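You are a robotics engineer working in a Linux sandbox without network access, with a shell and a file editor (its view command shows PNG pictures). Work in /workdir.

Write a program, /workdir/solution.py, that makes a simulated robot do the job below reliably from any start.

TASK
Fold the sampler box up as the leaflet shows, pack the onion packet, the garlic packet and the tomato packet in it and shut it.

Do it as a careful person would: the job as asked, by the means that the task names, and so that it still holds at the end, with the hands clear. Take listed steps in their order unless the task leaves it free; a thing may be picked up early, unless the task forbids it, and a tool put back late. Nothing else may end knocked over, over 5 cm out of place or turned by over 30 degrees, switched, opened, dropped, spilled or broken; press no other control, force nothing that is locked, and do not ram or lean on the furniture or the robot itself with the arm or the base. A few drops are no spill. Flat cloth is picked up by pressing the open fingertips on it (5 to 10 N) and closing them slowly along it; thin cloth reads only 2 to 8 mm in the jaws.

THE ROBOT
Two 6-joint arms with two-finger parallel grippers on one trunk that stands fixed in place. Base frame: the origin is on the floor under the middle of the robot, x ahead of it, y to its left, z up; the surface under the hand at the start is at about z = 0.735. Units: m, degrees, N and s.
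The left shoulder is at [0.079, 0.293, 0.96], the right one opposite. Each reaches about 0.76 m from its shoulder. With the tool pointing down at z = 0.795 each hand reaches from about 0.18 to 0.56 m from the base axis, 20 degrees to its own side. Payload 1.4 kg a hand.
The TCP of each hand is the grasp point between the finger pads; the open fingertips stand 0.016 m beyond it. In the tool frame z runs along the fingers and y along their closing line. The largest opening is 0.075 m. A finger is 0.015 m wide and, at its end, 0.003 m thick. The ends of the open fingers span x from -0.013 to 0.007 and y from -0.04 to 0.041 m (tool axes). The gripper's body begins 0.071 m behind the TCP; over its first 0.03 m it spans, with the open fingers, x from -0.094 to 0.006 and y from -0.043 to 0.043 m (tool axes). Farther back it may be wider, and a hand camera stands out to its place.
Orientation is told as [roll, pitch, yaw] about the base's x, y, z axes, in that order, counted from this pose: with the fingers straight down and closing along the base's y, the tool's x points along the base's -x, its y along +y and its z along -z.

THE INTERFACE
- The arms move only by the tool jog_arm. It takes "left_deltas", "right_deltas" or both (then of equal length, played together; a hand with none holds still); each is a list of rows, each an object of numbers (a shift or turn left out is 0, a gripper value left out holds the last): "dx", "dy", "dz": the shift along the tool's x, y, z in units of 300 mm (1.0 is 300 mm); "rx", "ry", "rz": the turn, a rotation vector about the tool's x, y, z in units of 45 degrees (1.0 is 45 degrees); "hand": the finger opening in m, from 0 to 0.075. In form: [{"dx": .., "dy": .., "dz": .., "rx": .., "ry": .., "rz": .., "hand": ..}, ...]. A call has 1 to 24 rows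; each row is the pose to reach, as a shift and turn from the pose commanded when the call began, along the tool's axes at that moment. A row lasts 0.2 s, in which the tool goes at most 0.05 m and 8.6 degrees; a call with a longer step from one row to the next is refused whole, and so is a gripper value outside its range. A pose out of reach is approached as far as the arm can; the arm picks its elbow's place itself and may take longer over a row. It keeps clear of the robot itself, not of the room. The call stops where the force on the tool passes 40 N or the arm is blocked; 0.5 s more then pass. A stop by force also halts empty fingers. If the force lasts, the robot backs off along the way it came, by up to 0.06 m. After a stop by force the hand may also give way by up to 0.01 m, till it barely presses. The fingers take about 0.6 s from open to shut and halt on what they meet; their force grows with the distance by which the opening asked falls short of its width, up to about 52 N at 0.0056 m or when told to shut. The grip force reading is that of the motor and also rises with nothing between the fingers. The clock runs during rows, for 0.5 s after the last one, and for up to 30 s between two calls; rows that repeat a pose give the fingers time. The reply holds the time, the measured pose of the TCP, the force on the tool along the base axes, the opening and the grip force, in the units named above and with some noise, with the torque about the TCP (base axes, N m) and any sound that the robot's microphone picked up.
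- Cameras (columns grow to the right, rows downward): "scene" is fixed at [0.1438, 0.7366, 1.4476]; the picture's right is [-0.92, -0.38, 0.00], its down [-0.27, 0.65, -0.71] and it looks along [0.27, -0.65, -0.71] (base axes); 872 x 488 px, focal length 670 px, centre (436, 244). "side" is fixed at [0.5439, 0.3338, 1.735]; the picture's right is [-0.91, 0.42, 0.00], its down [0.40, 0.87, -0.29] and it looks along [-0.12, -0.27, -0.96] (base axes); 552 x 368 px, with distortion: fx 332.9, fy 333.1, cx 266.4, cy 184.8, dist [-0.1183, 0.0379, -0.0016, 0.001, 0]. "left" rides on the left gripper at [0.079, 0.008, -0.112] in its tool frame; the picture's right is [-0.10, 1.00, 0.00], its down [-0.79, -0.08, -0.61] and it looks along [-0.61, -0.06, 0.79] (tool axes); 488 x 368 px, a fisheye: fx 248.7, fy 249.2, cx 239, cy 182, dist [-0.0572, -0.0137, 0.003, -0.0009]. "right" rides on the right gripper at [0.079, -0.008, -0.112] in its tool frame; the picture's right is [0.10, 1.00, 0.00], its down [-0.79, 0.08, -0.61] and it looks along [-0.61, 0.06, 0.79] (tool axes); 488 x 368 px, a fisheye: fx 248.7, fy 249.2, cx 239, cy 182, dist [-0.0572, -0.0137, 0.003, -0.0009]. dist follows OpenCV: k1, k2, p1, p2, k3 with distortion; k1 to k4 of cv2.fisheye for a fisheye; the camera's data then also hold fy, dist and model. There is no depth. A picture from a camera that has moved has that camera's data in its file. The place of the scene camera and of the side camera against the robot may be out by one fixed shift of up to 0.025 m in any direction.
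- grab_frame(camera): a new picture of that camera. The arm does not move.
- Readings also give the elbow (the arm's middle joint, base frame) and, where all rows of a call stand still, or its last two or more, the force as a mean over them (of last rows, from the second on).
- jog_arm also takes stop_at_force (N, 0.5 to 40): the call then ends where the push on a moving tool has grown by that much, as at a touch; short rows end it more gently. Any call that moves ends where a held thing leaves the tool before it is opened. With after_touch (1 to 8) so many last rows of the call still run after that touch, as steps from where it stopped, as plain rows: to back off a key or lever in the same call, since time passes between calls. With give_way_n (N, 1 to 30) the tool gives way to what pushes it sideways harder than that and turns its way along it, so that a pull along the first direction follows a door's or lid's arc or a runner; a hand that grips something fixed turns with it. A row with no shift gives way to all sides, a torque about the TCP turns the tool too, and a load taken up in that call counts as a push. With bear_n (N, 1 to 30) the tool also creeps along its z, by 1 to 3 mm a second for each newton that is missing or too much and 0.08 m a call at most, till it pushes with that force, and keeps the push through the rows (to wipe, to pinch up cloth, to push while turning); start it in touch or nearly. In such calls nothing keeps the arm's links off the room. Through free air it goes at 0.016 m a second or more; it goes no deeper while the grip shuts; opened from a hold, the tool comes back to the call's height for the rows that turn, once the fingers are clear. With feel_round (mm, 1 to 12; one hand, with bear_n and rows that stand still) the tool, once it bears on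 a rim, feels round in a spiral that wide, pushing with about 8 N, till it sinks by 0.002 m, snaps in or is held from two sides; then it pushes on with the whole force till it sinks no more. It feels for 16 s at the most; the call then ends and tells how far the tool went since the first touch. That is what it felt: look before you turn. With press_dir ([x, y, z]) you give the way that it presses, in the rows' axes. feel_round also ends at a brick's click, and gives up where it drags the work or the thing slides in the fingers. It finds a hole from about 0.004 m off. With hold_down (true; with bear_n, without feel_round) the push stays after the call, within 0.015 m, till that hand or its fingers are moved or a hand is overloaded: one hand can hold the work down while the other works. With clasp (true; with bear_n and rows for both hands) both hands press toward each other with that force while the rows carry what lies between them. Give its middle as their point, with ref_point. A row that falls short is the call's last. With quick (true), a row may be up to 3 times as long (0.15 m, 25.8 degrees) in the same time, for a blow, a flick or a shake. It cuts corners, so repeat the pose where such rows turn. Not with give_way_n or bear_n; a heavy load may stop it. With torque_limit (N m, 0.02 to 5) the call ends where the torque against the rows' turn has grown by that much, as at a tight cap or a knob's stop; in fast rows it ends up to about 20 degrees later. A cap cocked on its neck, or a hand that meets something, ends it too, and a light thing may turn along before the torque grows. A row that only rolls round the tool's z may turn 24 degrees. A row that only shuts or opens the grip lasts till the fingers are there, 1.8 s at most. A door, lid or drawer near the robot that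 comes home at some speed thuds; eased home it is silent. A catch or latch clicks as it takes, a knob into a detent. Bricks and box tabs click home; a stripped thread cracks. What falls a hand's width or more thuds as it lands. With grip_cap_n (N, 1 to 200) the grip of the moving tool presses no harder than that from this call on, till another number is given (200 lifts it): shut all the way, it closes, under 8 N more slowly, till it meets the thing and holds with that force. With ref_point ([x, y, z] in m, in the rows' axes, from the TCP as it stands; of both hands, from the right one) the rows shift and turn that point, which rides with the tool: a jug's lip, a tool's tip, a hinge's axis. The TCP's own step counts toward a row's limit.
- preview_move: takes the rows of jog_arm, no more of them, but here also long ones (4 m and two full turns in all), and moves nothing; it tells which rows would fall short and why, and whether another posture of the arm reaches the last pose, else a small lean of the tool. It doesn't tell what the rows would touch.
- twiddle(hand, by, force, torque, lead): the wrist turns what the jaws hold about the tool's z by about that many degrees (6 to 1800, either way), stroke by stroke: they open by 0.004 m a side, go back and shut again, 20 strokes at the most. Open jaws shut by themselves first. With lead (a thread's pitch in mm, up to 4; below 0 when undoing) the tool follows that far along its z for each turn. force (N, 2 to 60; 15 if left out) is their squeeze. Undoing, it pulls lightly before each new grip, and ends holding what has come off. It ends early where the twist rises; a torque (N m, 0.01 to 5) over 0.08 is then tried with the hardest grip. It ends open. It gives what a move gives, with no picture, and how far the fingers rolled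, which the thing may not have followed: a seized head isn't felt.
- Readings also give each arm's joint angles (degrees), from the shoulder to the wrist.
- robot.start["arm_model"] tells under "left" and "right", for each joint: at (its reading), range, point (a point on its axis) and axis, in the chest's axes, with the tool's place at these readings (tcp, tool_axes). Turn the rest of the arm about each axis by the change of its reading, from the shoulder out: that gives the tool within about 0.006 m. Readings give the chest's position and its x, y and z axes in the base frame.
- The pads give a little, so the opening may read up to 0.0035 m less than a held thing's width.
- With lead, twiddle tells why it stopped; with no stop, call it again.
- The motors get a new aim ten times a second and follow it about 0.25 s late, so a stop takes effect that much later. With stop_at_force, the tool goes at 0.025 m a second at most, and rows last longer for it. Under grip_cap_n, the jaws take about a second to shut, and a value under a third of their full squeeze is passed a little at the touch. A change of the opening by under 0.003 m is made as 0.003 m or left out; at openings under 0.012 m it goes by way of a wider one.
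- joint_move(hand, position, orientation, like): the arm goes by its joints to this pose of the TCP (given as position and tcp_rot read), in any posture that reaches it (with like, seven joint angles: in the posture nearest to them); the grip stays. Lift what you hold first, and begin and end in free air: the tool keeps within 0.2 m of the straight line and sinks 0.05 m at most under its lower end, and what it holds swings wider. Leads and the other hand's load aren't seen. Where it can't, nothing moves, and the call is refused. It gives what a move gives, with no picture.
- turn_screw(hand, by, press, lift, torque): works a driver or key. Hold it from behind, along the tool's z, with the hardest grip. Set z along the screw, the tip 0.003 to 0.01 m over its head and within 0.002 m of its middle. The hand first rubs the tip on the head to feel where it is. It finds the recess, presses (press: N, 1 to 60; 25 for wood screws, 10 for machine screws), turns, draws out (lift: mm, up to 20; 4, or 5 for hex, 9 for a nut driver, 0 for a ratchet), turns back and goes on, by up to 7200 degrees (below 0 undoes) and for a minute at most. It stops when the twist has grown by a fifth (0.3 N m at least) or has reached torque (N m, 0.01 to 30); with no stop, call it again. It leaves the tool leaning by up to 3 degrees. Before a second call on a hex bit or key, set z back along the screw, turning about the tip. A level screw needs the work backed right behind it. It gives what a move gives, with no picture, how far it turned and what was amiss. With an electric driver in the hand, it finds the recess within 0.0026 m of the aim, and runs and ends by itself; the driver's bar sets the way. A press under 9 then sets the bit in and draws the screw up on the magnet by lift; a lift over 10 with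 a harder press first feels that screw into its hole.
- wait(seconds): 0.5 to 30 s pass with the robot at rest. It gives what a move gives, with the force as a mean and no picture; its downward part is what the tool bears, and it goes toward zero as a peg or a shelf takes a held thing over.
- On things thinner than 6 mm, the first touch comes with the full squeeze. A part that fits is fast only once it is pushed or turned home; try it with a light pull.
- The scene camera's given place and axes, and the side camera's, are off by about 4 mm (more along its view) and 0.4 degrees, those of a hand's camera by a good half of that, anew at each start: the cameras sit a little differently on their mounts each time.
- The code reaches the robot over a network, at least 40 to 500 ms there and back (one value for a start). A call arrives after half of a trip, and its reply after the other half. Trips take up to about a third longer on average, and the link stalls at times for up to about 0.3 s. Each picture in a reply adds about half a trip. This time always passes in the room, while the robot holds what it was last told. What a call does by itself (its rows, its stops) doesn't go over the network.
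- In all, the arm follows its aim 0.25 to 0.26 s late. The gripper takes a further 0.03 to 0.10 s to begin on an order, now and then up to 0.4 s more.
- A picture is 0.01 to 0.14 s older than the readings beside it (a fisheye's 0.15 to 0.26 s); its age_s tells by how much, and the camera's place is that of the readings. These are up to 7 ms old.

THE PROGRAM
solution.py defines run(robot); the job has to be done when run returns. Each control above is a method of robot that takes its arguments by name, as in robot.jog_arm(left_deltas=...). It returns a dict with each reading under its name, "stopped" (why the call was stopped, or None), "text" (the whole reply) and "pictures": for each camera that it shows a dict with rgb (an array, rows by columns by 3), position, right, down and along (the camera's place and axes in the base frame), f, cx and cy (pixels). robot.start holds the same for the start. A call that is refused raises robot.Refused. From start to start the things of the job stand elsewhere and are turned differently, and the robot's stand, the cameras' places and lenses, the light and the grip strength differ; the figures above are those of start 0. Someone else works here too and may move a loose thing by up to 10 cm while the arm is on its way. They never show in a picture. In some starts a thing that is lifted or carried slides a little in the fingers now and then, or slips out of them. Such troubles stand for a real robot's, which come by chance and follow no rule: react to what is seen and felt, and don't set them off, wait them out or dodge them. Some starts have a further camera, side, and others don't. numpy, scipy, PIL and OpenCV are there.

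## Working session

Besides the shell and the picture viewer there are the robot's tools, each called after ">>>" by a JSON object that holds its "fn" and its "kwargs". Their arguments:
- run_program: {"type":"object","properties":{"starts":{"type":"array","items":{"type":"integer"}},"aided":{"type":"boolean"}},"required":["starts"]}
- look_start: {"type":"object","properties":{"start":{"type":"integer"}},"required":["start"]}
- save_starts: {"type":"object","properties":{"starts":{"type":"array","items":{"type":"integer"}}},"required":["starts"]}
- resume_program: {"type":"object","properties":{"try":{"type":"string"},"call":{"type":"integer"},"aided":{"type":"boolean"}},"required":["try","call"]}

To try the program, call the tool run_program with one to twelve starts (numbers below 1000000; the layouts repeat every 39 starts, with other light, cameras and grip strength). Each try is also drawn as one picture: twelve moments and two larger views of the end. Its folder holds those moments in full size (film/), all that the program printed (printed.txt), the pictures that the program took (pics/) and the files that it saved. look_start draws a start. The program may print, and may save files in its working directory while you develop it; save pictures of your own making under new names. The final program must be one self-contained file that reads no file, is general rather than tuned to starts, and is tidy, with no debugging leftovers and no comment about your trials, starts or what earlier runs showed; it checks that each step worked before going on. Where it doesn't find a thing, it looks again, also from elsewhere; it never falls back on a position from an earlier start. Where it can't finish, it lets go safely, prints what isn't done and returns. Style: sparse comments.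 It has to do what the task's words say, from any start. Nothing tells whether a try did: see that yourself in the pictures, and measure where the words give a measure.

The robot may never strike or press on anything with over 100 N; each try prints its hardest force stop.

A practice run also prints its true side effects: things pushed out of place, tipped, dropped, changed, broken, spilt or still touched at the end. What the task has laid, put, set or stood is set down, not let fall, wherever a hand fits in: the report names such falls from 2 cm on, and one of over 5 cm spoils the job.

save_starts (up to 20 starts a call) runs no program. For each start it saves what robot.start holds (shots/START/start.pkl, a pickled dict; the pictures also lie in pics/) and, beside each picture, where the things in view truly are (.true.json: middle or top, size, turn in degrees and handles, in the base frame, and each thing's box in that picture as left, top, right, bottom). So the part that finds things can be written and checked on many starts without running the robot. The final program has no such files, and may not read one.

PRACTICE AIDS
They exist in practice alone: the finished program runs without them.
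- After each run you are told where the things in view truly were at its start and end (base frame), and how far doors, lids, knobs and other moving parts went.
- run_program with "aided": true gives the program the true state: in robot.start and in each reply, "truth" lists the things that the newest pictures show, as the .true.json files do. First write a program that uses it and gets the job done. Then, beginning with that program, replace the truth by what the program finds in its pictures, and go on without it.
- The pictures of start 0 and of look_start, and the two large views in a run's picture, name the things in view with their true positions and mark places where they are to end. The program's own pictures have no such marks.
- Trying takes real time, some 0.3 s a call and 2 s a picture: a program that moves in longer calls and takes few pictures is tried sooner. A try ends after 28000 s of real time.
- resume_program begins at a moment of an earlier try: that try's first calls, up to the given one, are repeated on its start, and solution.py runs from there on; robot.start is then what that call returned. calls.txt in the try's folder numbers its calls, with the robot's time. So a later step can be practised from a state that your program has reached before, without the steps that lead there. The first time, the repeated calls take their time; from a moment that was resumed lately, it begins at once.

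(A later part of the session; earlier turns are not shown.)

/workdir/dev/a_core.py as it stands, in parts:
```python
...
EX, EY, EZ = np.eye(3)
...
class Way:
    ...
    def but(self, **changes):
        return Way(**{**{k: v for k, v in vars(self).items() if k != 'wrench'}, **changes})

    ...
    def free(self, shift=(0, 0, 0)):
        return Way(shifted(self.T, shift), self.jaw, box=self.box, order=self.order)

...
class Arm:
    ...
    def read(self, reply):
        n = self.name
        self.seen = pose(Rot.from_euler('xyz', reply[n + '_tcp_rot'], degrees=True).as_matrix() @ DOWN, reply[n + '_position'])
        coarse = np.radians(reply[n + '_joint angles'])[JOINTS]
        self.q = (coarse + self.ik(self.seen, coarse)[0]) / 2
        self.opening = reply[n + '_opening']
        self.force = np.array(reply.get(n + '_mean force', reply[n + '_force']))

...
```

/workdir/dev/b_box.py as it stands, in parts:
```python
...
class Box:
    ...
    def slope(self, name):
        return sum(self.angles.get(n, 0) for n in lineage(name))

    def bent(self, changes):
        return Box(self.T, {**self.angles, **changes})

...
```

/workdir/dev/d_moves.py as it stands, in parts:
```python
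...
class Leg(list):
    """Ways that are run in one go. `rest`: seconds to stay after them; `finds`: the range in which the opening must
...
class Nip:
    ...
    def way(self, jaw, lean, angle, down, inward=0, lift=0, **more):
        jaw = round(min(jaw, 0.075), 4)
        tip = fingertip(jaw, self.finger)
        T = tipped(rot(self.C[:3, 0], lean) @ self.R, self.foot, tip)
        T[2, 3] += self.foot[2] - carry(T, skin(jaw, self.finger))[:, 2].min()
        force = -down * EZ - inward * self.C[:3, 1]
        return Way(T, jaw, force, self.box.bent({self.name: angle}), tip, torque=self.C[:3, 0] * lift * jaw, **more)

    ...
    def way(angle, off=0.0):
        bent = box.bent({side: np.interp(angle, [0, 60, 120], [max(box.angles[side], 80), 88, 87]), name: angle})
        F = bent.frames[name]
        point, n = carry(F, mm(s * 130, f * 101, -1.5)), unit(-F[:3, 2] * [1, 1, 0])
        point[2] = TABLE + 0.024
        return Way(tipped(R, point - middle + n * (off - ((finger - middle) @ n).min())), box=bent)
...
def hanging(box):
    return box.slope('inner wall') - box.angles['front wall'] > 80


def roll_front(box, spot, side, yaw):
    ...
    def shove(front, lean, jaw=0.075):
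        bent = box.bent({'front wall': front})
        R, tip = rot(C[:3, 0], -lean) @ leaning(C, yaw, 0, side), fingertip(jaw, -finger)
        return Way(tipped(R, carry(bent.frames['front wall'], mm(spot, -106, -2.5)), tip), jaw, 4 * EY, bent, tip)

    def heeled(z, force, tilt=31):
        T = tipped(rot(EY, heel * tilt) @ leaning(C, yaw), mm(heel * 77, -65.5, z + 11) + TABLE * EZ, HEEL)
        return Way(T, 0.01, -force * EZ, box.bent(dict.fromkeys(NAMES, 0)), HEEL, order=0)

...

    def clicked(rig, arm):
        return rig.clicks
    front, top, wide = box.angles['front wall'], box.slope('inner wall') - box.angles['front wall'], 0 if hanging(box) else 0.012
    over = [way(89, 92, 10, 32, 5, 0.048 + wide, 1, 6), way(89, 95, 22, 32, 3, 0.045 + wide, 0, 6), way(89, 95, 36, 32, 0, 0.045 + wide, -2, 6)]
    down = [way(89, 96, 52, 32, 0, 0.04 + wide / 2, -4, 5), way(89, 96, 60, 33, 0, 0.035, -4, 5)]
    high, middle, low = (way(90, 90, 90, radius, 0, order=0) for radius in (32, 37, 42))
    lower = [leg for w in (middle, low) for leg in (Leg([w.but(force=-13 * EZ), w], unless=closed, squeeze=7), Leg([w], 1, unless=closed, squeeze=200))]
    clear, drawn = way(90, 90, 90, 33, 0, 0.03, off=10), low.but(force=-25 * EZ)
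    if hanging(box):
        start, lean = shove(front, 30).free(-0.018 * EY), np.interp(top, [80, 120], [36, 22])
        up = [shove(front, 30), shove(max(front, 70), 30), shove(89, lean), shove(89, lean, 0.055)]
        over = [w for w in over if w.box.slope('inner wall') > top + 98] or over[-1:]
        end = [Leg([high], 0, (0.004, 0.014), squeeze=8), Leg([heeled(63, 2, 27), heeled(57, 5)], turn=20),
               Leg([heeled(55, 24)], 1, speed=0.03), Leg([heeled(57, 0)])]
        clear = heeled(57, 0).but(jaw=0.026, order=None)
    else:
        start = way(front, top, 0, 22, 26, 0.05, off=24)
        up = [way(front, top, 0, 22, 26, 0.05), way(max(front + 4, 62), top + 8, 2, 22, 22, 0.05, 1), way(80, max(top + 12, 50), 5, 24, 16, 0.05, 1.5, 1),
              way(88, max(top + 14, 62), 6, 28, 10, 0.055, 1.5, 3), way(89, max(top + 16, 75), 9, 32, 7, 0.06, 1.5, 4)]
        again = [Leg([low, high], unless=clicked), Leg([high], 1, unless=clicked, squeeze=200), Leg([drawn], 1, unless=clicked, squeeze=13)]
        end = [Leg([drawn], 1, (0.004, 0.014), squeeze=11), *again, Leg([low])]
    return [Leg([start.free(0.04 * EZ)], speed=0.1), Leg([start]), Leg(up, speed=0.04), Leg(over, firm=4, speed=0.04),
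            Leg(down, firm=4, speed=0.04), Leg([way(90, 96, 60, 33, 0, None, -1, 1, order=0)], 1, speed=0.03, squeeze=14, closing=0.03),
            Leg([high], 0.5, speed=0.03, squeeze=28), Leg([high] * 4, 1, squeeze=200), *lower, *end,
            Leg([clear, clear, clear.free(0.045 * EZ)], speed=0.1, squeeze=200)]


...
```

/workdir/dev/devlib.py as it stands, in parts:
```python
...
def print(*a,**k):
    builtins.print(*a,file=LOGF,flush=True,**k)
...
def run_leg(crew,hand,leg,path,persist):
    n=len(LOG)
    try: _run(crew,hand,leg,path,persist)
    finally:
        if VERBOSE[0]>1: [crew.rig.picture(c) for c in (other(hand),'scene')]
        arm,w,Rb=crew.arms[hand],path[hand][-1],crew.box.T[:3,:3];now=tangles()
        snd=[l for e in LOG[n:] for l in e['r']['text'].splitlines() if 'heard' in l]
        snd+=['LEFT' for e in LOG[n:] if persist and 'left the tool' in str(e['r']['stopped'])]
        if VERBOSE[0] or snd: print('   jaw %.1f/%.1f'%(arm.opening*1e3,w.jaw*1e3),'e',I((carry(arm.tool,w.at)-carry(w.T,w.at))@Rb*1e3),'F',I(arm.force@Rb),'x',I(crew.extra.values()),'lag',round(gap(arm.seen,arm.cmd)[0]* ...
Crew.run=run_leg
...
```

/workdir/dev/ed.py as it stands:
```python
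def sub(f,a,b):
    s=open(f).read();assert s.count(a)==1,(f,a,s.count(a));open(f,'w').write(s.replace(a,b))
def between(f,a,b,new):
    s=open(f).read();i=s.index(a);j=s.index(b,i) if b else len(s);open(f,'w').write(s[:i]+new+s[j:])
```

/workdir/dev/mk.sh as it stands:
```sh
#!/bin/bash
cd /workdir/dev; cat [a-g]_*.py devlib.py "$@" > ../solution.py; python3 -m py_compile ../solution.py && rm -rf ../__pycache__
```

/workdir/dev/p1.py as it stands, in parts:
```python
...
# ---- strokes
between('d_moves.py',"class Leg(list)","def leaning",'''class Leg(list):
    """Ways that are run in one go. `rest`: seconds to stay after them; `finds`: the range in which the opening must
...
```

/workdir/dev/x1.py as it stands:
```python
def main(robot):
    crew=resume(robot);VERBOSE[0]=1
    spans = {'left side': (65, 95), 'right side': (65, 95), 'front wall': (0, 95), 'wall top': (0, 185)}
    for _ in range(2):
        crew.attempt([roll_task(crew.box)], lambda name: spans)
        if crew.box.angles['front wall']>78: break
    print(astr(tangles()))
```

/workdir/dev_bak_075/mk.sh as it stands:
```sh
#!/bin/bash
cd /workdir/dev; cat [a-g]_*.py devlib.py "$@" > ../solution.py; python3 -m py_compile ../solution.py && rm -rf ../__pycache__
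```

```bash
cd /workdir/dev; cat > t40.py <<'E'
import pickle,sys,glob,numpy as np
for d in sorted(sum([glob.glob('/workdir/runs/%s_start*'%r) for r in sys.argv[1:]],[])):
    try: s,LOG,C=pickle.load(open(d+'/log.pkl','rb'))[:3]
    except Exception: continue
    o=[];w=[]
    for e in LOG:
        r=e['r']
        for h in('left','right'):
            if e['arms'][h]['jaw']==0 and .04<r[h+'_opening']<.06: o.append(round(r[h+'_grip_force']))
            if e['arms'][h]['jaw']==0 and .0015<r[h+'_opening']<.005: w.append(round(r[h+'_grip_force']))
    print(d.split('/')[-1],o[:24],'|',w[::3][:14])
E
python3 t40.py 074 075; cat e_plan.py
```

```text
074_start0 [] | [27, 27, 11, 11]
074_start14 [13, 14, 13, 14, 14, 14, 13, 12, 13, 12, 12, 12, 13, 13, 12, 13, 12, 13, 13, 12, 13] | [27, 14, 17, 13, 14, 27, 11, 12, 15, 15, 27, 27, 18]
074_start2 [7, 8, 7, 7, 6, 7, 7, 7, 12, 12, 12, 12, 12, 12, 12, 15, 15, 14, 14, 14, 14, 15] | [26, 16, 16, 19, 19, 24, 14, 16, 21, 23, 26, 26, 26, 26]
074_start26 [7, 6, 6, 10, 10, 10, 10, 10, 12, 12, 12, 11, 11, 12, 11, 15, 14, 14, 15, 14, 14, 14] | [20, 19, 19, 17, 24, 10, 10, 19, 18, 24, 25, 24, 24, 24]
074_start28 [] | [28, 14, 14, 28, 28, 18, 18, 14, 14, 13, 13, 27, 27, 27]
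074_start4 [14, 14, 13, 13, 13, 13, 14, 6, 6, 7, 7, 6, 6, 7, 14, 14, 14, 14, 14, 14, 14] | [13, 14, 25, 14, 15, 23, 24, 14, 14, 24, 25, 25, 25, 25]
075_start18 [] | [16, 16, 26, 19, 19, 25, 25, 16, 16, 26, 26, 26, 26, 27]
075_start19 [13, 13, 13, 13, 14, 13, 13, 13, 13, 13, 13, 13, 13, 13, 13, 12, 13, 13, 13, 12, 12] | [28, 10, 10, 28, 9, 10, 9, 10, 14, 14, 28, 28, 28, 28]
075_start21 [0] | [14, 13, 18, 19, 28, 11, 14, 18, 18, 28]
075_start22 [] | [25, 25, 14, 14, 25, 25, 25, 9, 9, 14, 14, 25, 24, 14]
075_start23 [] | [28, 28]
075_start27 [] | [25, 25, 15, 16, 18, 18, 18, 25, 12, 13, 22, 25, 26, 25]
075_start28 [12, 12, 13, 13, 13, 12, 12, 12, 12, 12, 12, 12, 12, 12, 12, 12, 12] | [27, 13, 14, 27, 28, 14, 13, 18, 15, 18, 18, 28, 27, 28]
075_start3 [] | []
075_start37 [14, 13, 14, 14, 14, 14, 13, 14] | [25, 24, 24, 14, 14, 24, 24, 24, 14, 14, 24, 14, 15, 24]
075_start39 [0, 7, 7, 7, 7, 7, 7, 7, 8, 7, 8, 8, 8, 8, 8, 11, 11, 10, 11, 11, 11, 11] | [12, 11, 27, 28, 13, 13, 17, 27, 14, 16, 27, 28, 27, 27]
075_start7 [] | [15, 15, 27, 14, 16, 18, 17, 14, 15, 27, 26, 27, 8, 9]
075_start9 [] | [25, 20, 20, 19, 20, 22, 15, 15, 18, 20]


# ---------------------------------------------------------------- choosing strokes and places

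def other(hand):
    return HANDS[1 - HANDS.index(hand)]


HOLD_AXES = [(0.0, leaning(np.eye(4), yaw)) for yaw in range(0, 360, 45)]
HOLD_AXES += [((lean / 75) ** 2, rot(EZ, way) @ leaning(np.eye(4), yaw, lean))
              for lean in (18, 35) for way in range(0, 360, 45) for yaw in range(0, 360, 45)]


class Holds:
    """Poses at which the second hand may pin the card down with a force, or else stand in the way of the box."""

    def __init__(self, poses, costs, down):
        self.poses, self.costs, self.down = np.array(poses), np.array(costs), down
        self.off = 0.012 * (EZ if down else -EY)

    def cleared(self, states):
        flat, hand = [n for n in NAMES if all(abs(b.angles.get(m, 0)) < 4 for b in states for m in lineage(n))], balls(self.poses, 0)
        clear = np.min([off_card(box, hand[..., :3], HAND[:, 3], flat + ([] if self.down else STANDING)) for box in states], 0)
        tips = carry(self.poses, TIP)
        keep = (clear > 0.003) & ((np.min([PANELS[n].outside(tips) for n in flat], 0) < -0.008) | (not self.down))
        return Holds(self.poses[keep], (self.costs + np.maximum(1 - clear / 0.02, 0) ** 2 / 3)[keep], self.down)

    def beside(self, hold, way):
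        """What the second hand does at a Way of the first: it stays, or touches the Way's (point, direction, force)."""
        if way.aid is None:
            return Way(hold, 0, -self.down * EZ - way.force * [0.4, 0.4, 0])
        point, direction, force = way.aid
        return Way(touching(hold[:3, :3], point + EX * carry(hold, TIP)[0], direction), 0, force)


def pins(xs, ys, down):
    R = np.array([R for _, R in HOLD_AXES])
    return Holds(np.concatenate([standing(R, mm(x, y, 3) + TABLE * EZ) for x in xs for y in ys]),
                 [cost for cost, _ in HOLD_AXES] * len(xs) * len(ys), down)


def backstops():
    poses, costs = [], []
    for x, yaw, lean, side in itertools.product((-25, 0, 25), range(0, 360, 45), (6, 14), (-24, -12, 0, 12, 24)):
        R = leaning(np.eye(4), yaw, -lean, side)
        P = carry(touching(R, np.zeros(3), EY), skin(0))
        if P[P[:, 2] < 0.056, 1].max() < 0.009 and P[(P[:, 2] > 0.015) & (P[:, 2] < 0.025), 1].max() > -0.0025:
            poses.append(touching(rot(EX, 10) @ R, mm(x, -72.5, 36) + TABLE * EZ, EY))
            costs.append((side / 60) ** 2 + abs(x) / 200)
    return Holds(poses, costs, 0)


def crowding(between):
    return np.where(between > 0.009, np.maximum(1 - between / 0.06, 0) ** 2 + 50 * np.maximum(0.02 - between, 0), np.inf)


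class Task:
    """Strokes that would each do one step, and the ways in which the other hand may hold the box meanwhile.
    `outward` is a direction that had better not point away from the arm; with `persist` a stroke goes on when the
    card slides between the fingers."""

    def __init__(self, touch, strokes, holds=None, hands=HANDS, outward=(0, 0, 0), persist=False):
        self.name, self.hands, self.outward, self.persist, self.strokes, costs, keys = touch[0], hands, outward, persist, [], [], []
        for cost, legs in strokes:
            ways = [way for leg in legs for way in leg]
            clear = min(hand_off_card(w.box, w.T, w.jaw, touch=touch) for w in ways[1::2])
            if clear > 0.002:
                self.strokes.append(legs)
                costs.append(cost + 0.6 * max(1 - clear / 0.012, 0) ** 2)
                work = [way for leg in legs[2:-1] for way in leg]
                far = max(work, key=lambda w: gap(ways[1].T, w.T)[1] / 300 + gap(ways[1].T, w.T)[0])
                keys.append([ways[0].free(0.045 * EZ), ways[-1].free(0.035 * EZ), ways[1], work[len(work) // 4],
                             work[len(work) // 2], far, max(work, key=lambda w: np.linalg.norm(w.force))])
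        self.costs, self.rated, self.pairs = np.array(costs), {}, {}
        self.T, self.wrench = (np.array([[getattr(w, k) for w in ways] for ways in keys]) for k in ('T', 'wrench'))
        if keys:
            self.jaws = np.array([min(w.jaw + 0.025, keys[0][2].jaw) for w in keys[0]])
            aided = [w for w in ways if w.aid]
            self.aided = aided and [max(aided, key=lambda w: w.aid[0][2]), max(aided, key=lambda w: np.linalg.norm(w.aid[2]))]
            self.holds = holds and holds.cleared([w.box for w in keys[0][2:6]])

    def pair_costs(self, i):
        """What each hold costs beside one stroke, by the distance between the two hands."""
        if i not in self.pairs:
            between = apart(balls(self.holds.poses, 0), balls(self.T[i], self.jaws).reshape(-1, 4))
            self.pairs[i] = self.holds.costs + crowding(between)
        return self.pairs[i]

    def options(self, crew, place, limit=2.5):
        """For the box at a place: (cost, hand, stroke's number, hold) for the best few strokes, cheapest first."""
        G, found = planar(place), []
        for hand in self.hands if self.strokes else ():
            arm, T = crew.arms[hand], G @ self.T
            near = np.flatnonzero(posture(arm, T)[1].min(1) > 4)
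            if not len(near):
                continue
            wrench = (self.wrench[near].reshape(-1, 3) @ G[:3, :3].T).reshape(len(near), -1, 6)
            costs, spheres = exerting(arm, T[near], wrench, self.jaws)
            costs = costs.max(1) + self.costs[near] + crew.table.hindrance(T[near], spheres[:, :, 0], self.jaws)
            radial = (T[near, 2, :3, 3] - arm.points[0]) * [2.5, 2.5, 0]
            costs += np.maximum(radial @ G[:3, :3] @ self.outward, 0) * (radial ** 2).sum(1)
            ranks = [k for k in np.argsort(costs)[:12 if self.persist else 6] if costs[k] < limit]
            helper, holds = crew.arms[other(hand)], self.holds
            if not holds:
                parked = limb(helper, crew.parks[helper.name], 0.075)[1]
                found += [(costs[k], hand, near[k], None) for k in ranks if apart(spheres[k], parked).min() > 0.02]
            elif ranks and len(holds.poses):
                H = G @ holds.poses
                spare = np.minimum(posture(helper, H)[1], posture(helper, shifted(H, 0.06 * EZ))[1])
                reach = np.where(spare > 4, np.maximum(1 - spare / 25, 0) ** 2, np.inf)
                for k in ranks:
                    rough = reach + self.pair_costs(near[k])
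                    few = np.r_[np.argsort(rough)[:12], np.argsort(rough)[12:84:2]]
                    few = few[rough[few] + costs[k] < min([limit] + [f[0] + 0.3 for f in found])]
                    if not len(few):
                        continue
                    effort, pinning = exerting(helper, H[few], np.r_[-1.15 * holds.down * EZ, 0, 0, 0], 0)
                    between = apart(pinning, np.swapaxes(spheres[k], 0, 1).reshape(2, -1, 4)).min(1)
                    between = np.minimum(between, apart(limb(helper, shifted(H[few], 0.06 * EZ), 0)[1], spheres[k, :2, 0].reshape(-1, 4)))
                    for way in self.aided:
                        more, aiding = exerting(helper, G @ [holds.beside(holds.poses[j], way).T for j in few], np.r_[G[:3, :3] @ way.aid[2], 0, 0, 0], 0)
                        effort, between = np.maximum(effort, more), np.minimum(between, apart(aiding[:, 0], spheres[k, :, 0].reshape(-1, 4)))
                    total = costs[k] + effort + holds.costs[few] + crowding(between)
                    total += crew.table.hindrance(H[few, None], pinning[:, :1], 0)
                    found += [(total[j], hand, near[k], holds.poses[few[j]]) for j in np.argsort(total)[:2] if total[j] < limit]
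        return sorted(found, key=lambda f: f[0])

    def cost(self, crew, place):
        key = tuple(np.round(place, 3))
        if key not in self.rated:
            self.rated[key] = min([f[0] for f in self.options(crew, place)], default=9.0)
        return self.rated[key]


class Packing(Task):
    """Laying a packet in the box, which has to stand clear of the hand that fetches it at the pose `take`."""

    def __init__(self, strokes, hand, packet, take):
        super().__init__(['floor', 'left side', 'right side'], strokes, hands=[hand])
        self.take, self.fetching = take, shifted(packet @ take, np.outer([0, 0.04, 0.08], EZ))

    def options(self, crew, place, limit=2.5):
        spheres = limb(crew.arms[self.hands[0]], self.fetching, 0.075)[1]
        clear = arm_off_card(Box.lying(*place, crew.box.angles), self.fetching, 0.075, spheres).min() > 0.015
        return super().options(crew, place, limit) if clear else []


def nip_task(box, name, top):
    box, touch = box.home, [name, PANELS[name].parent]
    if name == 'inner wall':
        box, touch = box.bent({'wall top': 0, name: box.slope(name) - box.angles['front wall']}), touch + ['front wall']
    if box.angles[name] < 4.5:
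        return Task(touch, nips(break_crease, box.bent({name: 0}), name), outward=0.6 * PANELS[name].out)
    milder = nips(fold_over, box, name, 130, 0.42) if 'side' in name and box.angles[name] < 62 else []
    return Task(touch, nips(fold_over, box, name, top) + [(cost + 0.6, legs) for cost, legs in milder], outward=0.25 * PANELS[name].out)


def ear_task(box, name, top):
    rest, radius, strokes = box.angles[name], 1000 * PANELS[name].depth - 11, []
    if rest < 30:
        for end, a, b, flip in itertools.product((148, 125, 90) if 'back' in name else (125, 90), (-10, 20), (-10, 12, 30), (1, -1)):
            cost = (a / 70) ** 2 + (b / 80) ** 2 + abs(a - b) / 200 + max(125 - end, 0) / 60
            strokes.append((cost, twist_ear(box.home, name, radius, (a, b), flip, end)))
    else:
        strokes = [((lean / 45) ** 2, push_ear(box.home, name, rot(EZ, way) @ leaning(np.eye(4), yaw, lean), top))
                   for lean, way in [(0, 0)] + [(18, way) for way in range(0, 360, 90)] for yaw in range(0, 360, 45)]
    return Task([name], strokes, pins((-60, 0, 60), (-140, -95, -35, 35, 95, 150, 215), 14))


def lift_task(box):
    strokes = [((tilt / 60) ** 2 + abs(spot) / 300 + (100 - upright) / 80, lift_front(box.home, spot, tilt, flip, upright))
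               for spot, tilt, flip, upright in itertools.product((-40, 0, 40), (-25, 0, 25), (1, -1), (85, 100))]
    return Task(['inner wall', 'wall top'], strokes, pins((-45, 0, 45), (-15, 12), 20))


def roll_task(box):
    spots, sides, ears = ((0,), range(-24, 25, 8), ['left front ear', 'right front ear']) if hanging(box) else ((-15, 0, 15), (-15, 0, 15), [])
    strokes = [((side / 45) ** 2 + abs(spot) / 300, roll_front(box.home, spot, side, yaw)) for spot in spots for side in sides for yaw in (0, 180)]
    return Task([*FRONT, 'floor', *ears], strokes, pins((-68, -55, -30, 0, 30, 55, 68), (15, 40), 18), persist=True)


def click_task(box):
    return Task(FRONT, [((lean / 40) ** 2 + (side / 40) ** 2 + abs(x) / 300, press(box.home, leaning(np.eye(4), yaw, lean, side), mm(x, -64.5, 50), 25))
                        for x, yaw, lean, side in itertools.product((-30, 0, 30), (90, 270), (0, 15, -15), (0, 15, -15))])


def back_task(box):
    holds = pins((-55, -20, 20, 55), (-15, 10, 35), 16)
    if box.slope('lid') > 12:
        return Task(['lid', 'lid flap'], [((lean / 80) ** 2 + (side / 40) ** 2 + abs(x) / 300, push_back(box.home, leaning(np.eye(4), yaw, lean, side), x))
                                          for x, yaw, lean, side in itertools.product((-30, 0, 30), (0, 180, 225, 270, 315), (18, 32), (0, 15, -15))], holds)
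    strokes = [((75 - top) / 100 + (top + b - a) / 400, lift_lid(box.home, side + ' lid wing', top, (a, top + b), flip))
               for top, side, a, b, flip in itertools.product((75, 54), SIDES, (-25, -5, 15), (-45, -30, -15), (1, -1)) if top + b > a]
    return Task(['left lid wing', 'right lid wing'], strokes, holds)


def pack_tasks(crew, packet, slot, stacked):
    """For each good grip on a packet, the task of laying it in the box. A packet taken askew turns to fit the jaws."""
    grips, tasks = [], []
    for (hand, arm), yaw, tilt in itertools.product(crew.arms.items(), (90, 270), (0, 14, -14, 28, -28, 40, -40, 48, -48)):
        skews = np.array(list(itertools.product((0, 12, -12, 24, -24), (0, 8, -8))))
        takes = np.array([taking(yaw, tilt, *skew) for skew in skews])
        T = np.stack([shifted(packet @ takes, z * EZ) for z in (0, 0.08)], 1)
        costs, spheres = exerting(arm, T, np.zeros(6), 0.075)
        costs = costs.max(1) + (tilt / 50) ** 2 + ((skews / [30, 12]) ** 2).sum(1)
        clear = (spheres[:, 0, 0, 9:19] @ [0, 0, 1, -1]).min(1) > packet[2, 3] + 0.008
        costs[~clear | (crew.table.overhead(spheres[:, 0, 0]) < 0)] = np.inf
        grips.append((costs.min(), hand, yaw, tilt, takes[costs.argmin()]))
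    for cost, hand, yaw, tilt, take in sorted(grips, key=lambda grip: grip[0]):
        if cost < 4 and sum(task.hands == [hand] for task in tasks) < 4:
            strokes = [(min(cost, 1) / 2, lay_packet(crew.box.home, taking(yaw, tilt), turn, slot, stacked)) for turn in (0, 180)]
            task = Packing(strokes, hand, packet, take)
            tasks += [task] if task.strokes else []
    return tasks


def shut_task(box):
    strokes = [((side / 40) ** 2 + abs(x) / 300, shut_lid(box.home, x, side, yaw))
               for x, yaw, side in itertools.product((-25, 0, 25), (0, 180), (0, 14, -14, 28, -28))]
    return Task(['lid', 'lid flap', 'back wall'], strokes, backstops(), persist=True)


def handles(box):
    return [side for side in SIDES if box.angles[side + ' side'] > 55]


def slide_task(box, route):
    """Lead the box along a row of places by a raised side; until there is one, drag it under a fingertip."""
    G, strokes = inv(planar(box.place)), []
    for side in handles(box):
        name = side + ' side'
        boxes = [Box(G @ Box.lying(*place).T, {**box.angles, name: max(86, box.angles[name])}) for place in route]
        for y, tilt, flip in itertools.product((-25, 0, 25), (-25, 0, 25), (1, -1)):
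            ways = [Way(grasp(b, name, (SIDES[side] * 129, y), tilt, flip), box=b) for b in boxes]
            strokes.append(((tilt / 70) ** 2 + abs(y) / 300, leading(ways, (0.044, 0.04), 25, speed=0.05, turn=20)))
    if strokes:
        return Task(['left side', 'right side'], strokes)
    shifts = (route - route[0])[::2] * [1, 1, 0] @ G[:3, :3].T
    strokes = [(cost + np.hypot(x, y) / 300, drag(box.home, R, mm(x, y, 3), shifts))
               for x, y in ((0, 0), (-60, 0), (60, 0), (0, -95), (0, 95), (0, 170)) for cost, R in HOLD_AXES[:72:3]]
    return Task(['floor', 'front wall', 'back wall', 'lid'], strokes)


PLACES = np.mgrid[0.31:0.54:0.035, -0.1:0.37:0.045, -180:180:18].reshape(3, -1).T
SHIFTS = np.mgrid[-0.12:0.13:0.03, -0.15:0.16:0.03, 0:1].reshape(3, -1).T


def shift_to(place, targets):
    step = targets - place
    step[..., 2] = wrap(step[..., 2])
    return step


def route_to(table, box, target):
    """Places along which the box gets to a target without meeting anything, or None."""
    share, step = np.linspace(0, 1, 33)[:, None], shift_to(box.place, target)
    bows = np.array([(x, y, turn * step[2]) for x in (0, -0.035, 0.035) for y in (0, 0.04, 0.09, 0.14) for turn in (0, -0.2, 0.2)])
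    routes = box.place + share * step + np.sin(np.pi * share) * bows[:, None]
    room = table.clearance(box, routes)
    wanted = np.minimum(0.035, np.minimum(room[0, 0] + 0.1 * share[:, 0], room[0, -1] + 0.1 * share[::-1, 0]))
    lack = np.maximum(wanted - room, 0).max(1)
    best = (lack * 12 + np.hypot(bows[:, 0], bows[:, 1]) + 0.01 * (bows[:, 2] != 0)).argmin()
    return routes[best, ::4] if lack[best] < 0.014 else None


def stations(crew, tasks, limit):
    """Other places for the box at which one of the tasks costs less than the limit, the best for all of them first."""
    places = PLACES if handles(crew.box) else crew.box.place + SHIFTS
    places = places[crew.table.clearance(crew.box, places) > 0.022]
    step = shift_to(crew.box.place, places)
    effort, found = np.hypot(step[:, 0], step[:, 1]) + (step[:, 2] / 130) ** 2, []
    for i in np.argsort(effort):
        while found and found[0][0] - 0.45 * len(tasks) < effort[i]:
            yield places[heapq.heappop(found)[1]]
        if 0.015 < effort[i] < 4 * (limit - 0.5):
            costs = np.array([task.cost(crew, places[i]) for task in tasks])
            best = costs.argmin()
            if costs[best] < limit:
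                nearby = [tasks[best].cost(crew, places[i] + [0.008 * x, 0.008 * y, x * y]) for x, y in ((1, 0), (-1, 1), (-1, -1))]
                costs[best] = max(costs[best], min(max(nearby), costs[best] + 0.6) - 0.15)
            costs += crew.ill_luck(places[i]) / 4
            if costs.min() < limit:
                heapq.heappush(found, (effort[i] + np.minimum(costs, 1.4).sum() + max(costs.min() - 0.7, 0) * 2, i))
    yield from (places[i] for _, i in sorted(found))
```

```bash
cd /workdir/dev; cat ed.py; python3 - <<'E'
from ed import *
sub('a_core.py',"        self.opening = reply[n + '_opening']\n","        self.opening, self.squeeze = reply[n + '_opening'], reply[n + '_grip_force']\n")
between('d_moves.py',"    clear, drawn = way(90, 90, 90, 33","    return [Leg([start.free(0.04 * EZ)], speed=0.1), Leg([start]), Leg(up, speed=0.04)",'''    clear, drawn = way(90, 90, 90, 33, 0, 0.03, off=10), low.but(force=-25 * EZ)
    end = [Leg([drawn], 1, (0.004, 0.014), squeeze=11), Leg([low, low.but(order=0.009), high.but(order=0.009)], unless=clicked, squeeze=200),
           Leg([high], 1, unless=clicked), Leg([drawn], 1, unless=clicked, squeeze=13), Leg([low])]
    if hanging(box):
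        start, lean = shove(front, 30).free(-0.018 * EY), np.interp(top, [80, 120], [36, 22])
        up = [shove(front, 30), shove(max(front, 70), 30), shove(89, lean), shove(89, lean, 0.055)]
        over = [w for w in over if w.box.slope('inner wall') > top + 98] or over[-1:]
        end += [Leg([high, heeled(63, 2, 27), heeled(57, 5), *[heeled(55, 24).but(speed=0.03)] * 6, heeled(57, 0), high], unless=clicked, turn=20, squeeze=8)]
    else:
        start = way(front, top, 0, 22, 26, 0.05, off=24)
        up = [way(front, top, 0, 22, 26, 0.05), way(max(front + 4, 62), top + 8, 2, 22, 22, 0.05, 1), way(80, max(top + 12, 50), 5, 24, 16, 0.05, 1.5, 1),
              way(88, max(top + 14, 62), 6, 28, 10, 0.055, 1.5, 3), way(89, max(top + 16, 75), 9, 32, 7, 0.06, 1.5, 4)]
''')
E
sed -n '/clear, drawn/,/^def press/p' d_moves.py; sed -i "s/print('   jaw %.1f\/%.1f'%(arm.opening\*1e3,w.jaw\*1e3)/print('   jaw %.1f\/%.1f g%.0f'%(arm.opening*1e3,w.jaw*1e3,arm.squeeze)/" devlib.py; ./mk.sh x1.py st.py
```

```text
def sub(f,a,b):
    s=open(f).read();assert s.count(a)==1,(f,a,s.count(a));open(f,'w').write(s.replace(a,b))
def between(f,a,b,new):
    s=open(f).read();i=s.index(a);j=s.index(b,i) if b else len(s);open(f,'w').write(s[:i]+new+s[j:])
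    clear, drawn = way(90, 90, 90, 33, 0, 0.03, off=10), low.but(force=-25 * EZ)
    end = [Leg([drawn], 1, (0.004, 0.014), squeeze=11), Leg([low, low.but(order=0.009), high.but(order=0.009)], unless=clicked, squeeze=200),
           Leg([high], 1, unless=clicked), Leg([drawn], 1, unless=clicked, squeeze=13), Leg([low])]
    if hanging(box):
        start, lean = shove(front, 30).free(-0.018 * EY), np.interp(top, [80, 120], [36, 22])
        up = [shove(front, 30), shove(max(front, 70), 30), shove(89, lean), shove(89, lean, 0.055)]
        over = [w for w in over if w.box.slope('inner wall') > top + 98] or over[-1:]
        end += [Leg([high, heeled(63, 2, 27), heeled(57, 5), *[heeled(55, 24).but(speed=0.03)] * 6, heeled(57, 0), high], unless=clicked, turn=20, squeeze=8)]
    else:
        start = way(front, top, 0, 22, 26, 0.05, off=24)
        up = [way(front, top, 0, 22, 26, 0.05), way(max(front + 4, 62), top + 8, 2, 22, 22, 0.05, 1), way(80, max(top + 12, 50), 5, 24, 16, 0.05, 1.5, 1),
              way(88, max(top + 14, 62), 6, 28, 10, 0.055, 1.5, 3), way(89, max(top + 16, 75), 9, 32, 7, 0.06, 1.5, 4)]
    return [Leg([start.free(0.04 * EZ)], speed=0.1), Leg([start]), Leg(up, speed=0.04), Leg(over, firm=4, speed=0.04),
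            Leg(down, firm=4, speed=0.04), Leg([way(90, 96, 60, 33, 0, None, -1, 1, order=0)], 1, speed=0.03, squeeze=14, closing=0.03),
            Leg([high], 0.5, speed=0.03, squeeze=28), Leg([high] * 4, 1, squeeze=200), *lower, *end,
            Leg([clear, clear, clear.free(0.045 * EZ)], speed=0.1, squeeze=200)]


def press(box, R, point, force):
```

>>> {"fn": "resume_program", "kwargs": {"try": "075_start22", "call": 600, "aided": true}}

```text
start 22: the program ran to its end; ended at 1051 s after 92 calls; force stops 1, the hardest at 40 N; side effects: none; picture: runs/083_start22/film.png
truly, at the start (base frame, m): sampler box middle [0.524, 0.219, 0.736], turned -37.0 degrees; onion packet middle [0.43, -0.214, 0.751], turned 82.0 degrees; sampler box inside top [0.525, 0.221, 0.738], turned -37.0 degrees; garlic packet middle [0.438, -0.126, 0.751], turned 85.0 degrees; tomato packet middle [0.446, -0.039, 0.751], turned 88.0 degrees; sampler box left front ear middle [0.371, 0.215, 0.736], turned to -0.0 degrees (shut 90.0, open 0.0); sampler box left side middle [0.428, 0.291, 0.736], turned to 0.0 degrees (shut 90.0, open 0.0); sampler box wall top middle [0.453, 0.123, 0.736], turned to -0.0 degrees (shut 90.0, open 0.0); sampler box front wall middle [0.469, 0.145, 0.736], turned to -0.0 degrees (shut 90.0, open 0.0); sampler box inner wall middle [0.437, 0.102, 0.736], turned to 0.0 degrees (shut 90.0, open 0.0); sampler box left back ear middle [0.483, 0.365, 0.736], turned to 0.0 degrees (shut 90.0, open 0.0); sampler box back wall middle [0.58, 0.294, 0.736], turned to -0.0 degrees (shut 90.0, open 0.0); sampler box right front ear middle [0.564, 0.072, 0.736], turned to -0.0 degrees (shut 90.0, open 0.0); sampler box right side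 middle [0.621, 0.148, 0.736], turned to 0.0 degrees (shut 90.0, open 0.0); sampler box left lid wing middle [0.545, 0.432, 0.736], turned to 0.0 degrees (shut 90.0, open 0.0); sampler box lid middle [0.632, 0.364, 0.736], turned to -0.0 degrees (shut 90.0, open 0.0)
truly, at the end (base frame, m): sampler box middle [0.477, 0.175, 0.736], turned -111.0 degrees; onion packet middle [0.43, -0.214, 0.751], turned 82.0 degrees; sampler box inside top [0.478, 0.175, 0.738], turned -111.0 degrees; garlic packet middle [0.438, -0.126, 0.751], turned 85.0 degrees; tomato packet middle [0.446, -0.039, 0.751], turned 88.0 degrees; sampler box inner wall middle [0.406, 0.203, 0.787], turned to 69.8 degrees (shut 90.0, open 0.0); sampler box wall top middle [0.385, 0.211, 0.777], turned to 41.0 degrees (shut 90.0, open 0.0); sampler box front wall middle [0.399, 0.206, 0.755], turned to 51.5 degrees (shut 90.0, open 0.0); sampler box right front ear middle [0.385, 0.135, 0.764], turned to 81.2 degrees (shut 90.0, open 0.0); sampler box left front ear middle [0.437, 0.267, 0.764], turned to 81.4 degrees (shut 90.0, open 0.0); sampler box right side middle [0.44, 0.082, 0.76], turned to 82.2 degrees (shut 90.0, open 0.0); sampler box left side middle [0.513, 0.268, 0.76], turned to 82.5 degrees (shut 90.0, open 0.0); sampler box right back ear middle [0.52, 0.078, 0.763], turned to 67.9 degrees (shut 90.0, open 0.0); sampler box left back ear middle [0.574, 0.218, 0.763], turned to 67.9 degrees (shut 90.0, open 0.0); sampler box back wall middle [0.563, 0.142, 0.737], turned to 0.1 degrees (shut 90.0, open 0.0); packet tray middle [0.438, -0.126, 0.74], turned -5.0 degrees
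truly, parts that move: sampler box left front ear turns from 90 (shut) to 0 (open) degrees: -0 at the start, -0 to 94.3 on the way, 81.4 at the end; sampler box left side turns from 90 (shut) to 0 (open) degrees: 0 at the start, 0 to 88.8 on the way, 82.5 at the end; sampler box wall top turns from 90 (shut) to 0 (open) degrees: -0 at the start, -0 to 79.1 on the way, 41 at the end; sampler box front wall turns from 90 (shut) to 0 (open) degrees: -0 at the start, -0 to 91.1 on the way, 51.5 at the end; sampler box inner wall turns from 90 (shut) to 0 (open) degrees: 0 at the start, 0 to 122.2 on the way, 69.8 at the end; sampler box left back ear turns from 90 (shut) to 0 (open) degrees: 0 at the start, 0 to 68.1 on the way, 67.9 at the end; sampler box back wall turns from 90 (shut) to 0 (open) degrees: -0 at the start, -0 to 5.4 on the way, 0.1 at the end; sampler box right front ear turns from 90 (shut) to 0 (open) degrees: -0 at the start, -0 to 94.3 on the way, 81.2 at the end
```

```bash
cd /workdir/dev; cat ../runs/083_start22/log.txt
```

```text
mark r t 904.8
> inner wall left z 28,48,-83 x 96,-14,24 hold 55,40,6 err 22,2,0 t 913.9 cpu 0.6
   jaw 74.9/75.0 g0 e 3,0,2 F -1,0,4 x 0 lag 7 
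   jaw 55.6/55.0 g2 e -6,4,0 F 0,2,-3 x 0 lag 34 LS80 LF94 RF93 F90 T29 I67
   jaw 44.3/45.0 g1 e -5,1,0 F 0,-3,8 x 2 lag 41 RS84 LF89 RF89 F88 I99
   jaw 35.8/35.0 g2 e -5,5,1 F -1,5,10 x 2 lag 59 LS85 RS85 LF89 RF89 F89 T39 I104
   jaw 10.1/23.3 g10 e -3,-8,-1 F -1,-5,2 x 0 lag 7 LS88 RS88 LF90 RF90 F91 T55 I122
   jaw 8.5/10.0 g26 e -4,0,1 F -2,6,-1 x 0 lag 5 LS88 RS88 LF90 RF90 F91 T58 I121
   jaw 8.5/10.0 g25 e -4,0,1 F -1,5,-1 x 0 lag 5 LS88 RS88 LF90 RF90 F91 T58 I121
   jaw 8.6/10.0 g26 e -6,-7,3 F -1,-1,32 x 0 lag 86 LS88 RS88 LF90 RF90 F90 T60 I119
   jaw 9.4/10.0 g9 e -3,-1,-5 F -1,4,-6 x 0 lag 15 LS88 RS88 LF90 RF90 F91 T58 I121
   jaw 8.3/10.0 g56 e -3,-2,-5 F 0,3,-6 x 0 lag 15 LS88 RS88 LF90 RF90 F91 T58 I121
   jaw 9.2/10.0 g11 e -5,-1,-3 F 0,1,1 x 0 lag 0 LS88 RS88 LF90 RF90 F90 T60 I119
! stopped in row 6 (left hand): the force on the tool passed its limit at 40 N (the readings are from after the stop) LS88 RS88 LB68 RB68 LF90 RF90 F90 T60 I119 t 949.9
  = LS86/82 RS80/81 F49/51 T46/34 | off: LF68/81 RF69/80 I54/72 | 475,169,-111 err 19,6,0 tilt 0 cpu 5.9
> inner wall left z 14,50,-86 x 99,-7,12 hold 55,40,6 err 21,2,0 t 990.2 cpu 0.6
   jaw 75.1/75.0 g0 e 1,-2,-1 F -2,0,3 x 0 lag 6 
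   jaw 55.6/55.0 g2 e -5,6,2 F -1,2,-2 x 0 lag 33 LF94 RF94 F91 T29 I67
   jaw 44.3/45.0 g1 e -4,2,0 F -1,-3,9 x 2 lag 40 RS84 LF89 RF89 F88 I98
   jaw 34.9/35.0 g1 e -5,6,1 F -1,4,11 x 2 lag 63 LS85 RS85 LF89 RF89 F89 T39 I104
   jaw 10.3/23.3 g12 e -2,-7,-2 F -1,-6,2 x 0 lag 6 LS88 RS88 LF90 RF90 F91 T54 I122
   jaw 8.5/10.0 g25 e -4,0,0 F -2,6,1 x 0 lag 3 LS88 RS88 LF90 RF90 F91 T58 I121
   jaw 8.5/10.0 g25 e -3,0,0 F -2,6,1 x 0 lag 3 LS88 RS88 LF90 RF90 F91 T59 I121
   jaw 8.6/10.0 g25 e -6,-6,3 F 0,-2,32 x 0 lag 82 LS88 RS88 LF90 RF90 F90 T60 I119
   jaw 9.4/10.0 g8 e -3,0,-3 F 1,-4,-5 x 0 lag 15 LS88 RS88 LF90 RF90 F91 T58 I121
   jaw 8.3/10.0 g55 e -3,0,-3 F 1,-3,-6 x 0 lag 15 LS88 RS88 LF90 RF90 F91 T59 I121
   jaw 9.2/10.0 g9 e -6,-4,-7 F -1,1,27 x 0 lag 74 LS88 RS88 LF90 RF90 F90 T60 I119
   jaw 9.0/10.0 g9 e -5,0,-4 F 0,2,5 x 0 lag 7 LS88 RS88 LF90 RF90 F90 T60 I119
   jaw 9.2/10.0 g10 e -7,-4,-8 F -3,5,-3 x 0 lag 14 LS89 RS88 LF90 RF90 F90 T69 I111
   jaw 30.1/30.0 g0 e -3,-3,-4 F -1,-1,-4 x 0 lag 17 LS89? RS84 LF86 RF86 F65 T41
  = LS84/82 RS83/82 F50/52 T54/41 | off: LF68/81 RF69/81 I54/70 | 477,175,-111 err 17,3,-1 tilt 0 cpu 5.9
LS82 RS82 LB68 RB68 LF81 RF81 F52 T41 I70 RW1?
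```

```bash
cd /workdir/dev; python3 - <<'E'
from ed import *
between('d_moves.py',"    end = [Leg([drawn], 1, (0.004, 0.014), squeeze=11), Leg([low, low.but","    if hanging(box):\n        start","")
sub('d_moves.py',"        end += [Leg([high, heeled(63, 2, 27), heeled(57, 5), *[heeled(55, 24).but(speed=0.03)] * 6, heeled(57, 0), high], unless=clicked, turn=20, squeeze=8)]\n",
"""        end = [Leg([high], 0, (0.004, 0.014)), Leg([high.but(order=0.0102), heeled(63, 2, 27), heeled(57, 5)], turn=20),
               *(Leg([heeled(57, 5), heeled(55, force)], 1, unless=clicked, speed=0.03) for force in (23, 27)), Leg([heeled(57, 0)])]
        clear = heeled(57, 0).but(jaw=0.026, order=None)
""")
sub('d_moves.py',"box.bent(dict.fromkeys(NAMES, 0)), HEEL, order=0)","box.bent(dict.fromkeys(NAMES, 0)), HEEL, order=0.0102)")
sub('d_moves.py',"way(89, max(top + 16, 75), 9, 32, 7, 0.06, 1.5, 4)]\n","""way(89, max(top + 16, 75), 9, 32, 7, 0.06, 1.5, 4)]
        end = [Leg([drawn], 1, (0.004, 0.014), squeeze=11), Leg([low, low.but(order=0.009), high.but(order=0.009)], unless=clicked, squeeze=200),
               Leg([high], 1, unless=clicked), Leg([drawn], 1, unless=clicked, squeeze=13), Leg([low])]
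""")
sub('d_moves.py',"low.but(force=-25 * EZ)","low.but(force=-23 * EZ)")
sub('a_core.py',"self.opening, self.squeeze = reply[n + '_opening'], reply[n + '_grip_force']","self.opening = reply[n + '_opening']")
sub('devlib.py',"arm.squeeze","crew.rig.reply[hand+'_grip_force']")
E
./mk.sh x1.py st.py
```

```text
(no output)
```

>>> {"fn": "resume_program", "kwargs": {"try": "075_start22", "call": 600, "aided": true}}

```text
start 22: the program ran to its end; ended at 1032 s after 70 calls; force stops 0; side effects: none; picture: runs/084_start22/film.png
truly, at the start (base frame, m): sampler box middle [0.524, 0.219, 0.736], turned -37.0 degrees; onion packet middle [0.43, -0.214, 0.751], turned 82.0 degrees; sampler box inside top [0.525, 0.221, 0.738], turned -37.0 degrees; garlic packet middle [0.438, -0.126, 0.751], turned 85.0 degrees; tomato packet middle [0.446, -0.039, 0.751], turned 88.0 degrees; sampler box left front ear middle [0.371, 0.215, 0.736], turned to -0.0 degrees (shut 90.0, open 0.0); sampler box left side middle [0.428, 0.291, 0.736], turned to 0.0 degrees (shut 90.0, open 0.0); sampler box wall top middle [0.453, 0.123, 0.736], turned to -0.0 degrees (shut 90.0, open 0.0); sampler box front wall middle [0.469, 0.145, 0.736], turned to -0.0 degrees (shut 90.0, open 0.0); sampler box inner wall middle [0.437, 0.102, 0.736], turned to 0.0 degrees (shut 90.0, open 0.0); sampler box left back ear middle [0.483, 0.365, 0.736], turned to 0.0 degrees (shut 90.0, open 0.0); sampler box back wall middle [0.58, 0.294, 0.736], turned to -0.0 degrees (shut 90.0, open 0.0); sampler box right front ear middle [0.564, 0.072, 0.736], turned to -0.0 degrees (shut 90.0, open 0.0); sampler box right side middle [0.621, 0.148, 0.736], turned to 0.0 degrees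 (shut 90.0, open 0.0); sampler box left lid wing middle [0.545, 0.432, 0.736], turned to 0.0 degrees (shut 90.0, open 0.0); sampler box lid middle [0.632, 0.364, 0.736], turned to -0.0 degrees (shut 90.0, open 0.0)
truly, at the end (base frame, m): sampler box middle [0.478, 0.169, 0.736], turned -111.0 degrees; onion packet middle [0.43, -0.214, 0.751], turned 82.0 degrees; sampler box inside top [0.479, 0.168, 0.738], turned -111.0 degrees; garlic packet middle [0.438, -0.126, 0.751], turned 85.0 degrees; tomato packet middle [0.446, -0.039, 0.751], turned 88.0 degrees; sampler box inner wall middle [0.406, 0.196, 0.787], turned to 71.3 degrees (shut 90.0, open 0.0); sampler box wall top middle [0.385, 0.203, 0.777], turned to 39.1 degrees (shut 90.0, open 0.0); sampler box front wall middle [0.399, 0.198, 0.755], turned to 51.2 degrees (shut 90.0, open 0.0); sampler box right front ear middle [0.387, 0.127, 0.764], turned to 80.7 degrees (shut 90.0, open 0.0); sampler box left front ear middle [0.437, 0.26, 0.764], turned to 81.3 degrees (shut 90.0, open 0.0); sampler box right side middle [0.443, 0.075, 0.76], turned to 81.7 degrees (shut 90.0, open 0.0); sampler box left side middle [0.513, 0.262, 0.76], turned to 82.4 degrees (shut 90.0, open 0.0); sampler box right back ear middle [0.522, 0.071, 0.763], turned to 67.9 degrees (shut 90.0, open 0.0); sampler box left back ear middle [0.575, 0.213, 0.763], turned to 68.0 degrees (shut 90.0, open 0.0); sampler box back wall middle [0.565, 0.136, 0.737], turned to 0.1 degrees (shut 90.0, open 0.0); packet tray middle [0.438, -0.126, 0.74], turned -5.0 degrees
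truly, parts that move: sampler box left front ear turns from 90 (shut) to 0 (open) degrees: -0 at the start, -0 to 94.3 on the way, 81.3 at the end; sampler box left side turns from 90 (shut) to 0 (open) degrees: 0 at the start, 0 to 88.3 on the way, 82.4 at the end; sampler box wall top turns from 90 (shut) to 0 (open) degrees: -0 at the start, -0 to 68.7 on the way, 39.1 at the end; sampler box front wall turns from 90 (shut) to 0 (open) degrees: -0 at the start, -0 to 90.9 on the way, 51.2 at the end; sampler box inner wall turns from 90 (shut) to 0 (open) degrees: 0 at the start, 0 to 122.1 on the way, 71.3 at the end; sampler box left back ear turns from 90 (shut) to 0 (open) degrees: 0 at the start, 0 to 68.1 on the way, 68 at the end; sampler box back wall turns from 90 (shut) to 0 (open) degrees: -0 at the start, -0 to 0.5 on the way, 0.1 at the end; sampler box right front ear turns from 90 (shut) to 0 (open) degrees: -0 at the start, -0 to 94.3 on the way, 80.7 at the end
```

```bash
cd /workdir/dev; cat ../runs/084_start22/log.txt
```

```text
mark r t 904.8
> inner wall left z 28,48,-83 x 96,-14,24 hold 55,40,6 err 21,2,0 t 914.0 cpu 0.6
   jaw 74.9/75.0 g0 e 3,0,3 F -1,0,4 x 0 lag 7 
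   jaw 55.6/55.0 g2 e -6,4,1 F -1,2,-1 x 0 lag 33 LS80 LF94 RF94 F91 T29 I67
   jaw 44.3/45.0 g0 e -4,1,0 F -1,-4,10 x 3 lag 42 RS84 LF89 RF89 F88 I99
   jaw 34.7/35.0 g2 e -5,6,2 F -1,3,12 x 3 lag 62 LS85 RS85 LF89 RF89 F89 T38 I104
   jaw 10.6/23.3 g10 e -2,-7,-1 F 0,-5,2 x 0 lag 7 LS88 RS88 LF90 RF90 F91 T54 I122
   jaw 8.3/10.0 g37 e -4,0,2 F -2,6,0 x 0 lag 4 LS88 RS88 LF90 RF90 F91 T58 I122
   jaw 8.3/10.0 g38 e -4,0,2 F -1,6,0 x 0 lag 4 LS88 RS88 LF90 RF90 F91 T58 I121
   jaw 8.3/10.0 g38 e -4,0,2 F -1,6,0 x 0 lag 4 LS88 RS88 LF90 RF90 F91 T58 I121
   jaw 9.9/10.0 g3 e -4,0,5 F 3,-6,9 x 0 lag 10 LS88 RS88 LF90 RF90 F90 T59 I118
   jaw 10.1/10.0 g3 e -4,0,5 F 1,-4,28 x 0 lag 54 LS88 RS88 LF90 RF90 F90 T69 I109
   jaw 10.1/10.0 g2 e -4,-3,1 F 1,-3,30 x 0 lag 59 LS88 RS88 LF90 RF90 F90 T69 I109
   jaw 10.1/10.0 g3 e -4,1,5 F 2,0,1 x 0 lag 13 LS88 RS88 LF90 RF90 F90 T69 I109
   jaw 25.9/26.0 g0 e -3,-1,-2 F 1,-1,-2 x 0 lag 15 LS88? T39
  = LS85/82 RS81/82 F49/51 T46/39 | off: LF68/81 RF69/81 I57/71 | 474,167,-110 err 18,6,0 tilt 0 cpu 6.5
> inner wall left z 28,48,-83 x 96,-14,24 hold 55,40,6 err 20,3,0 t 981.7 cpu 0.6
   jaw 75.1/75.0 g0 e 0,0,0 F -2,0,4 x 0 lag 6 
   jaw 54.9/55.0 g2 e -6,4,1 F -2,2,-2 x 0 lag 33 LF94 RF94 F91 T34 I66
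   jaw 44.8/45.0 g1 e -5,3,-2 F -1,-4,4 x 0 lag 33 RS84 LF89 RF89 F88 T32 I100
   jaw 33.5/35.0 g2 e -6,7,2 F 1,5,8 x 0 lag 54 LS85 RS85 LF89 RF89 F89 I104
   jaw 8.8/23.3 g16 e -4,-8,-1 F -1,-5,3 x 0 lag 8 LS88 RS88 LF90 RF90 F91 T57 I122
   jaw 8.3/10.0 g38 e -5,0,1 F -2,6,0 x 0 lag 4 LS88 RS88 LF90 RF90 F91 T58 I121
   jaw 8.3/10.0 g38 e -5,0,2 F -2,6,0 x 0 lag 5 LS88 RS88 LF90 RF90 F91 T58 I121
   jaw 8.3/10.0 g38 e -5,0,2 F -2,6,0 x 0 lag 5 LS88 RS88 LF90 RF90 F91 T58 I121
   jaw 9.7/10.0 g2 e -5,0,5 F 4,-6,9 x 0 lag 10 LS88 RS88 LF90 RF90 F90 T65 I113
   jaw 9.7/10.0 g2 e -5,0,5 F 3,-7,28 x 0 lag 54 LS88 RS88 LF90 RF90 F90 T69 I110
   jaw 9.7/10.0 g2 e -5,-2,2 F 1,-3,29 x 0 lag 61 LS88 RS88 LF90 RF90 F90 T69 I110
   jaw 9.9/10.0 g2 e -5,1,5 F -1,1,0 x 0 lag 14 LS88 RS88 LF90 RF90 F90 T68 I110
   jaw 25.9/26.0 g0 e -3,2,0 F 1,-1,-3 x 0 lag 12 LS88?
  = LS84/82 RS81/82 F49/51 T44/39 | off: LF68/81 RF69/81 I60/71 | 478,169,-111 err 18,5,0 tilt 0 cpu 6.5
LS82 RS82 LB68 RB68 LF81 RF81 F51 T39 I71
```

```bash
cd /workdir/dev; python3 - <<'E'
from ed import *
sub('d_moves.py',"""heeled(57, 5)], turn=20),
               *(Leg([heeled(57, 5), heeled(55, force)], 1, unless=clicked, speed=0.03) for force in (23, 27)), Leg([heeled(57, 0)])]""",
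"""heeled(57, 5), heeled(55, 18)], turn=20),
               *(Leg([heeled(55, force).but(order=0)], 1.5, unless=clicked, squeeze=squeeze) for force, squeeze in ((22, 7), (27, 7), (27, 14), (30, 7))),
               Leg([heeled(57, 0).but(order=0)])]""")
E
./mk.sh x1.py st.py
```

```text
(no output)
```

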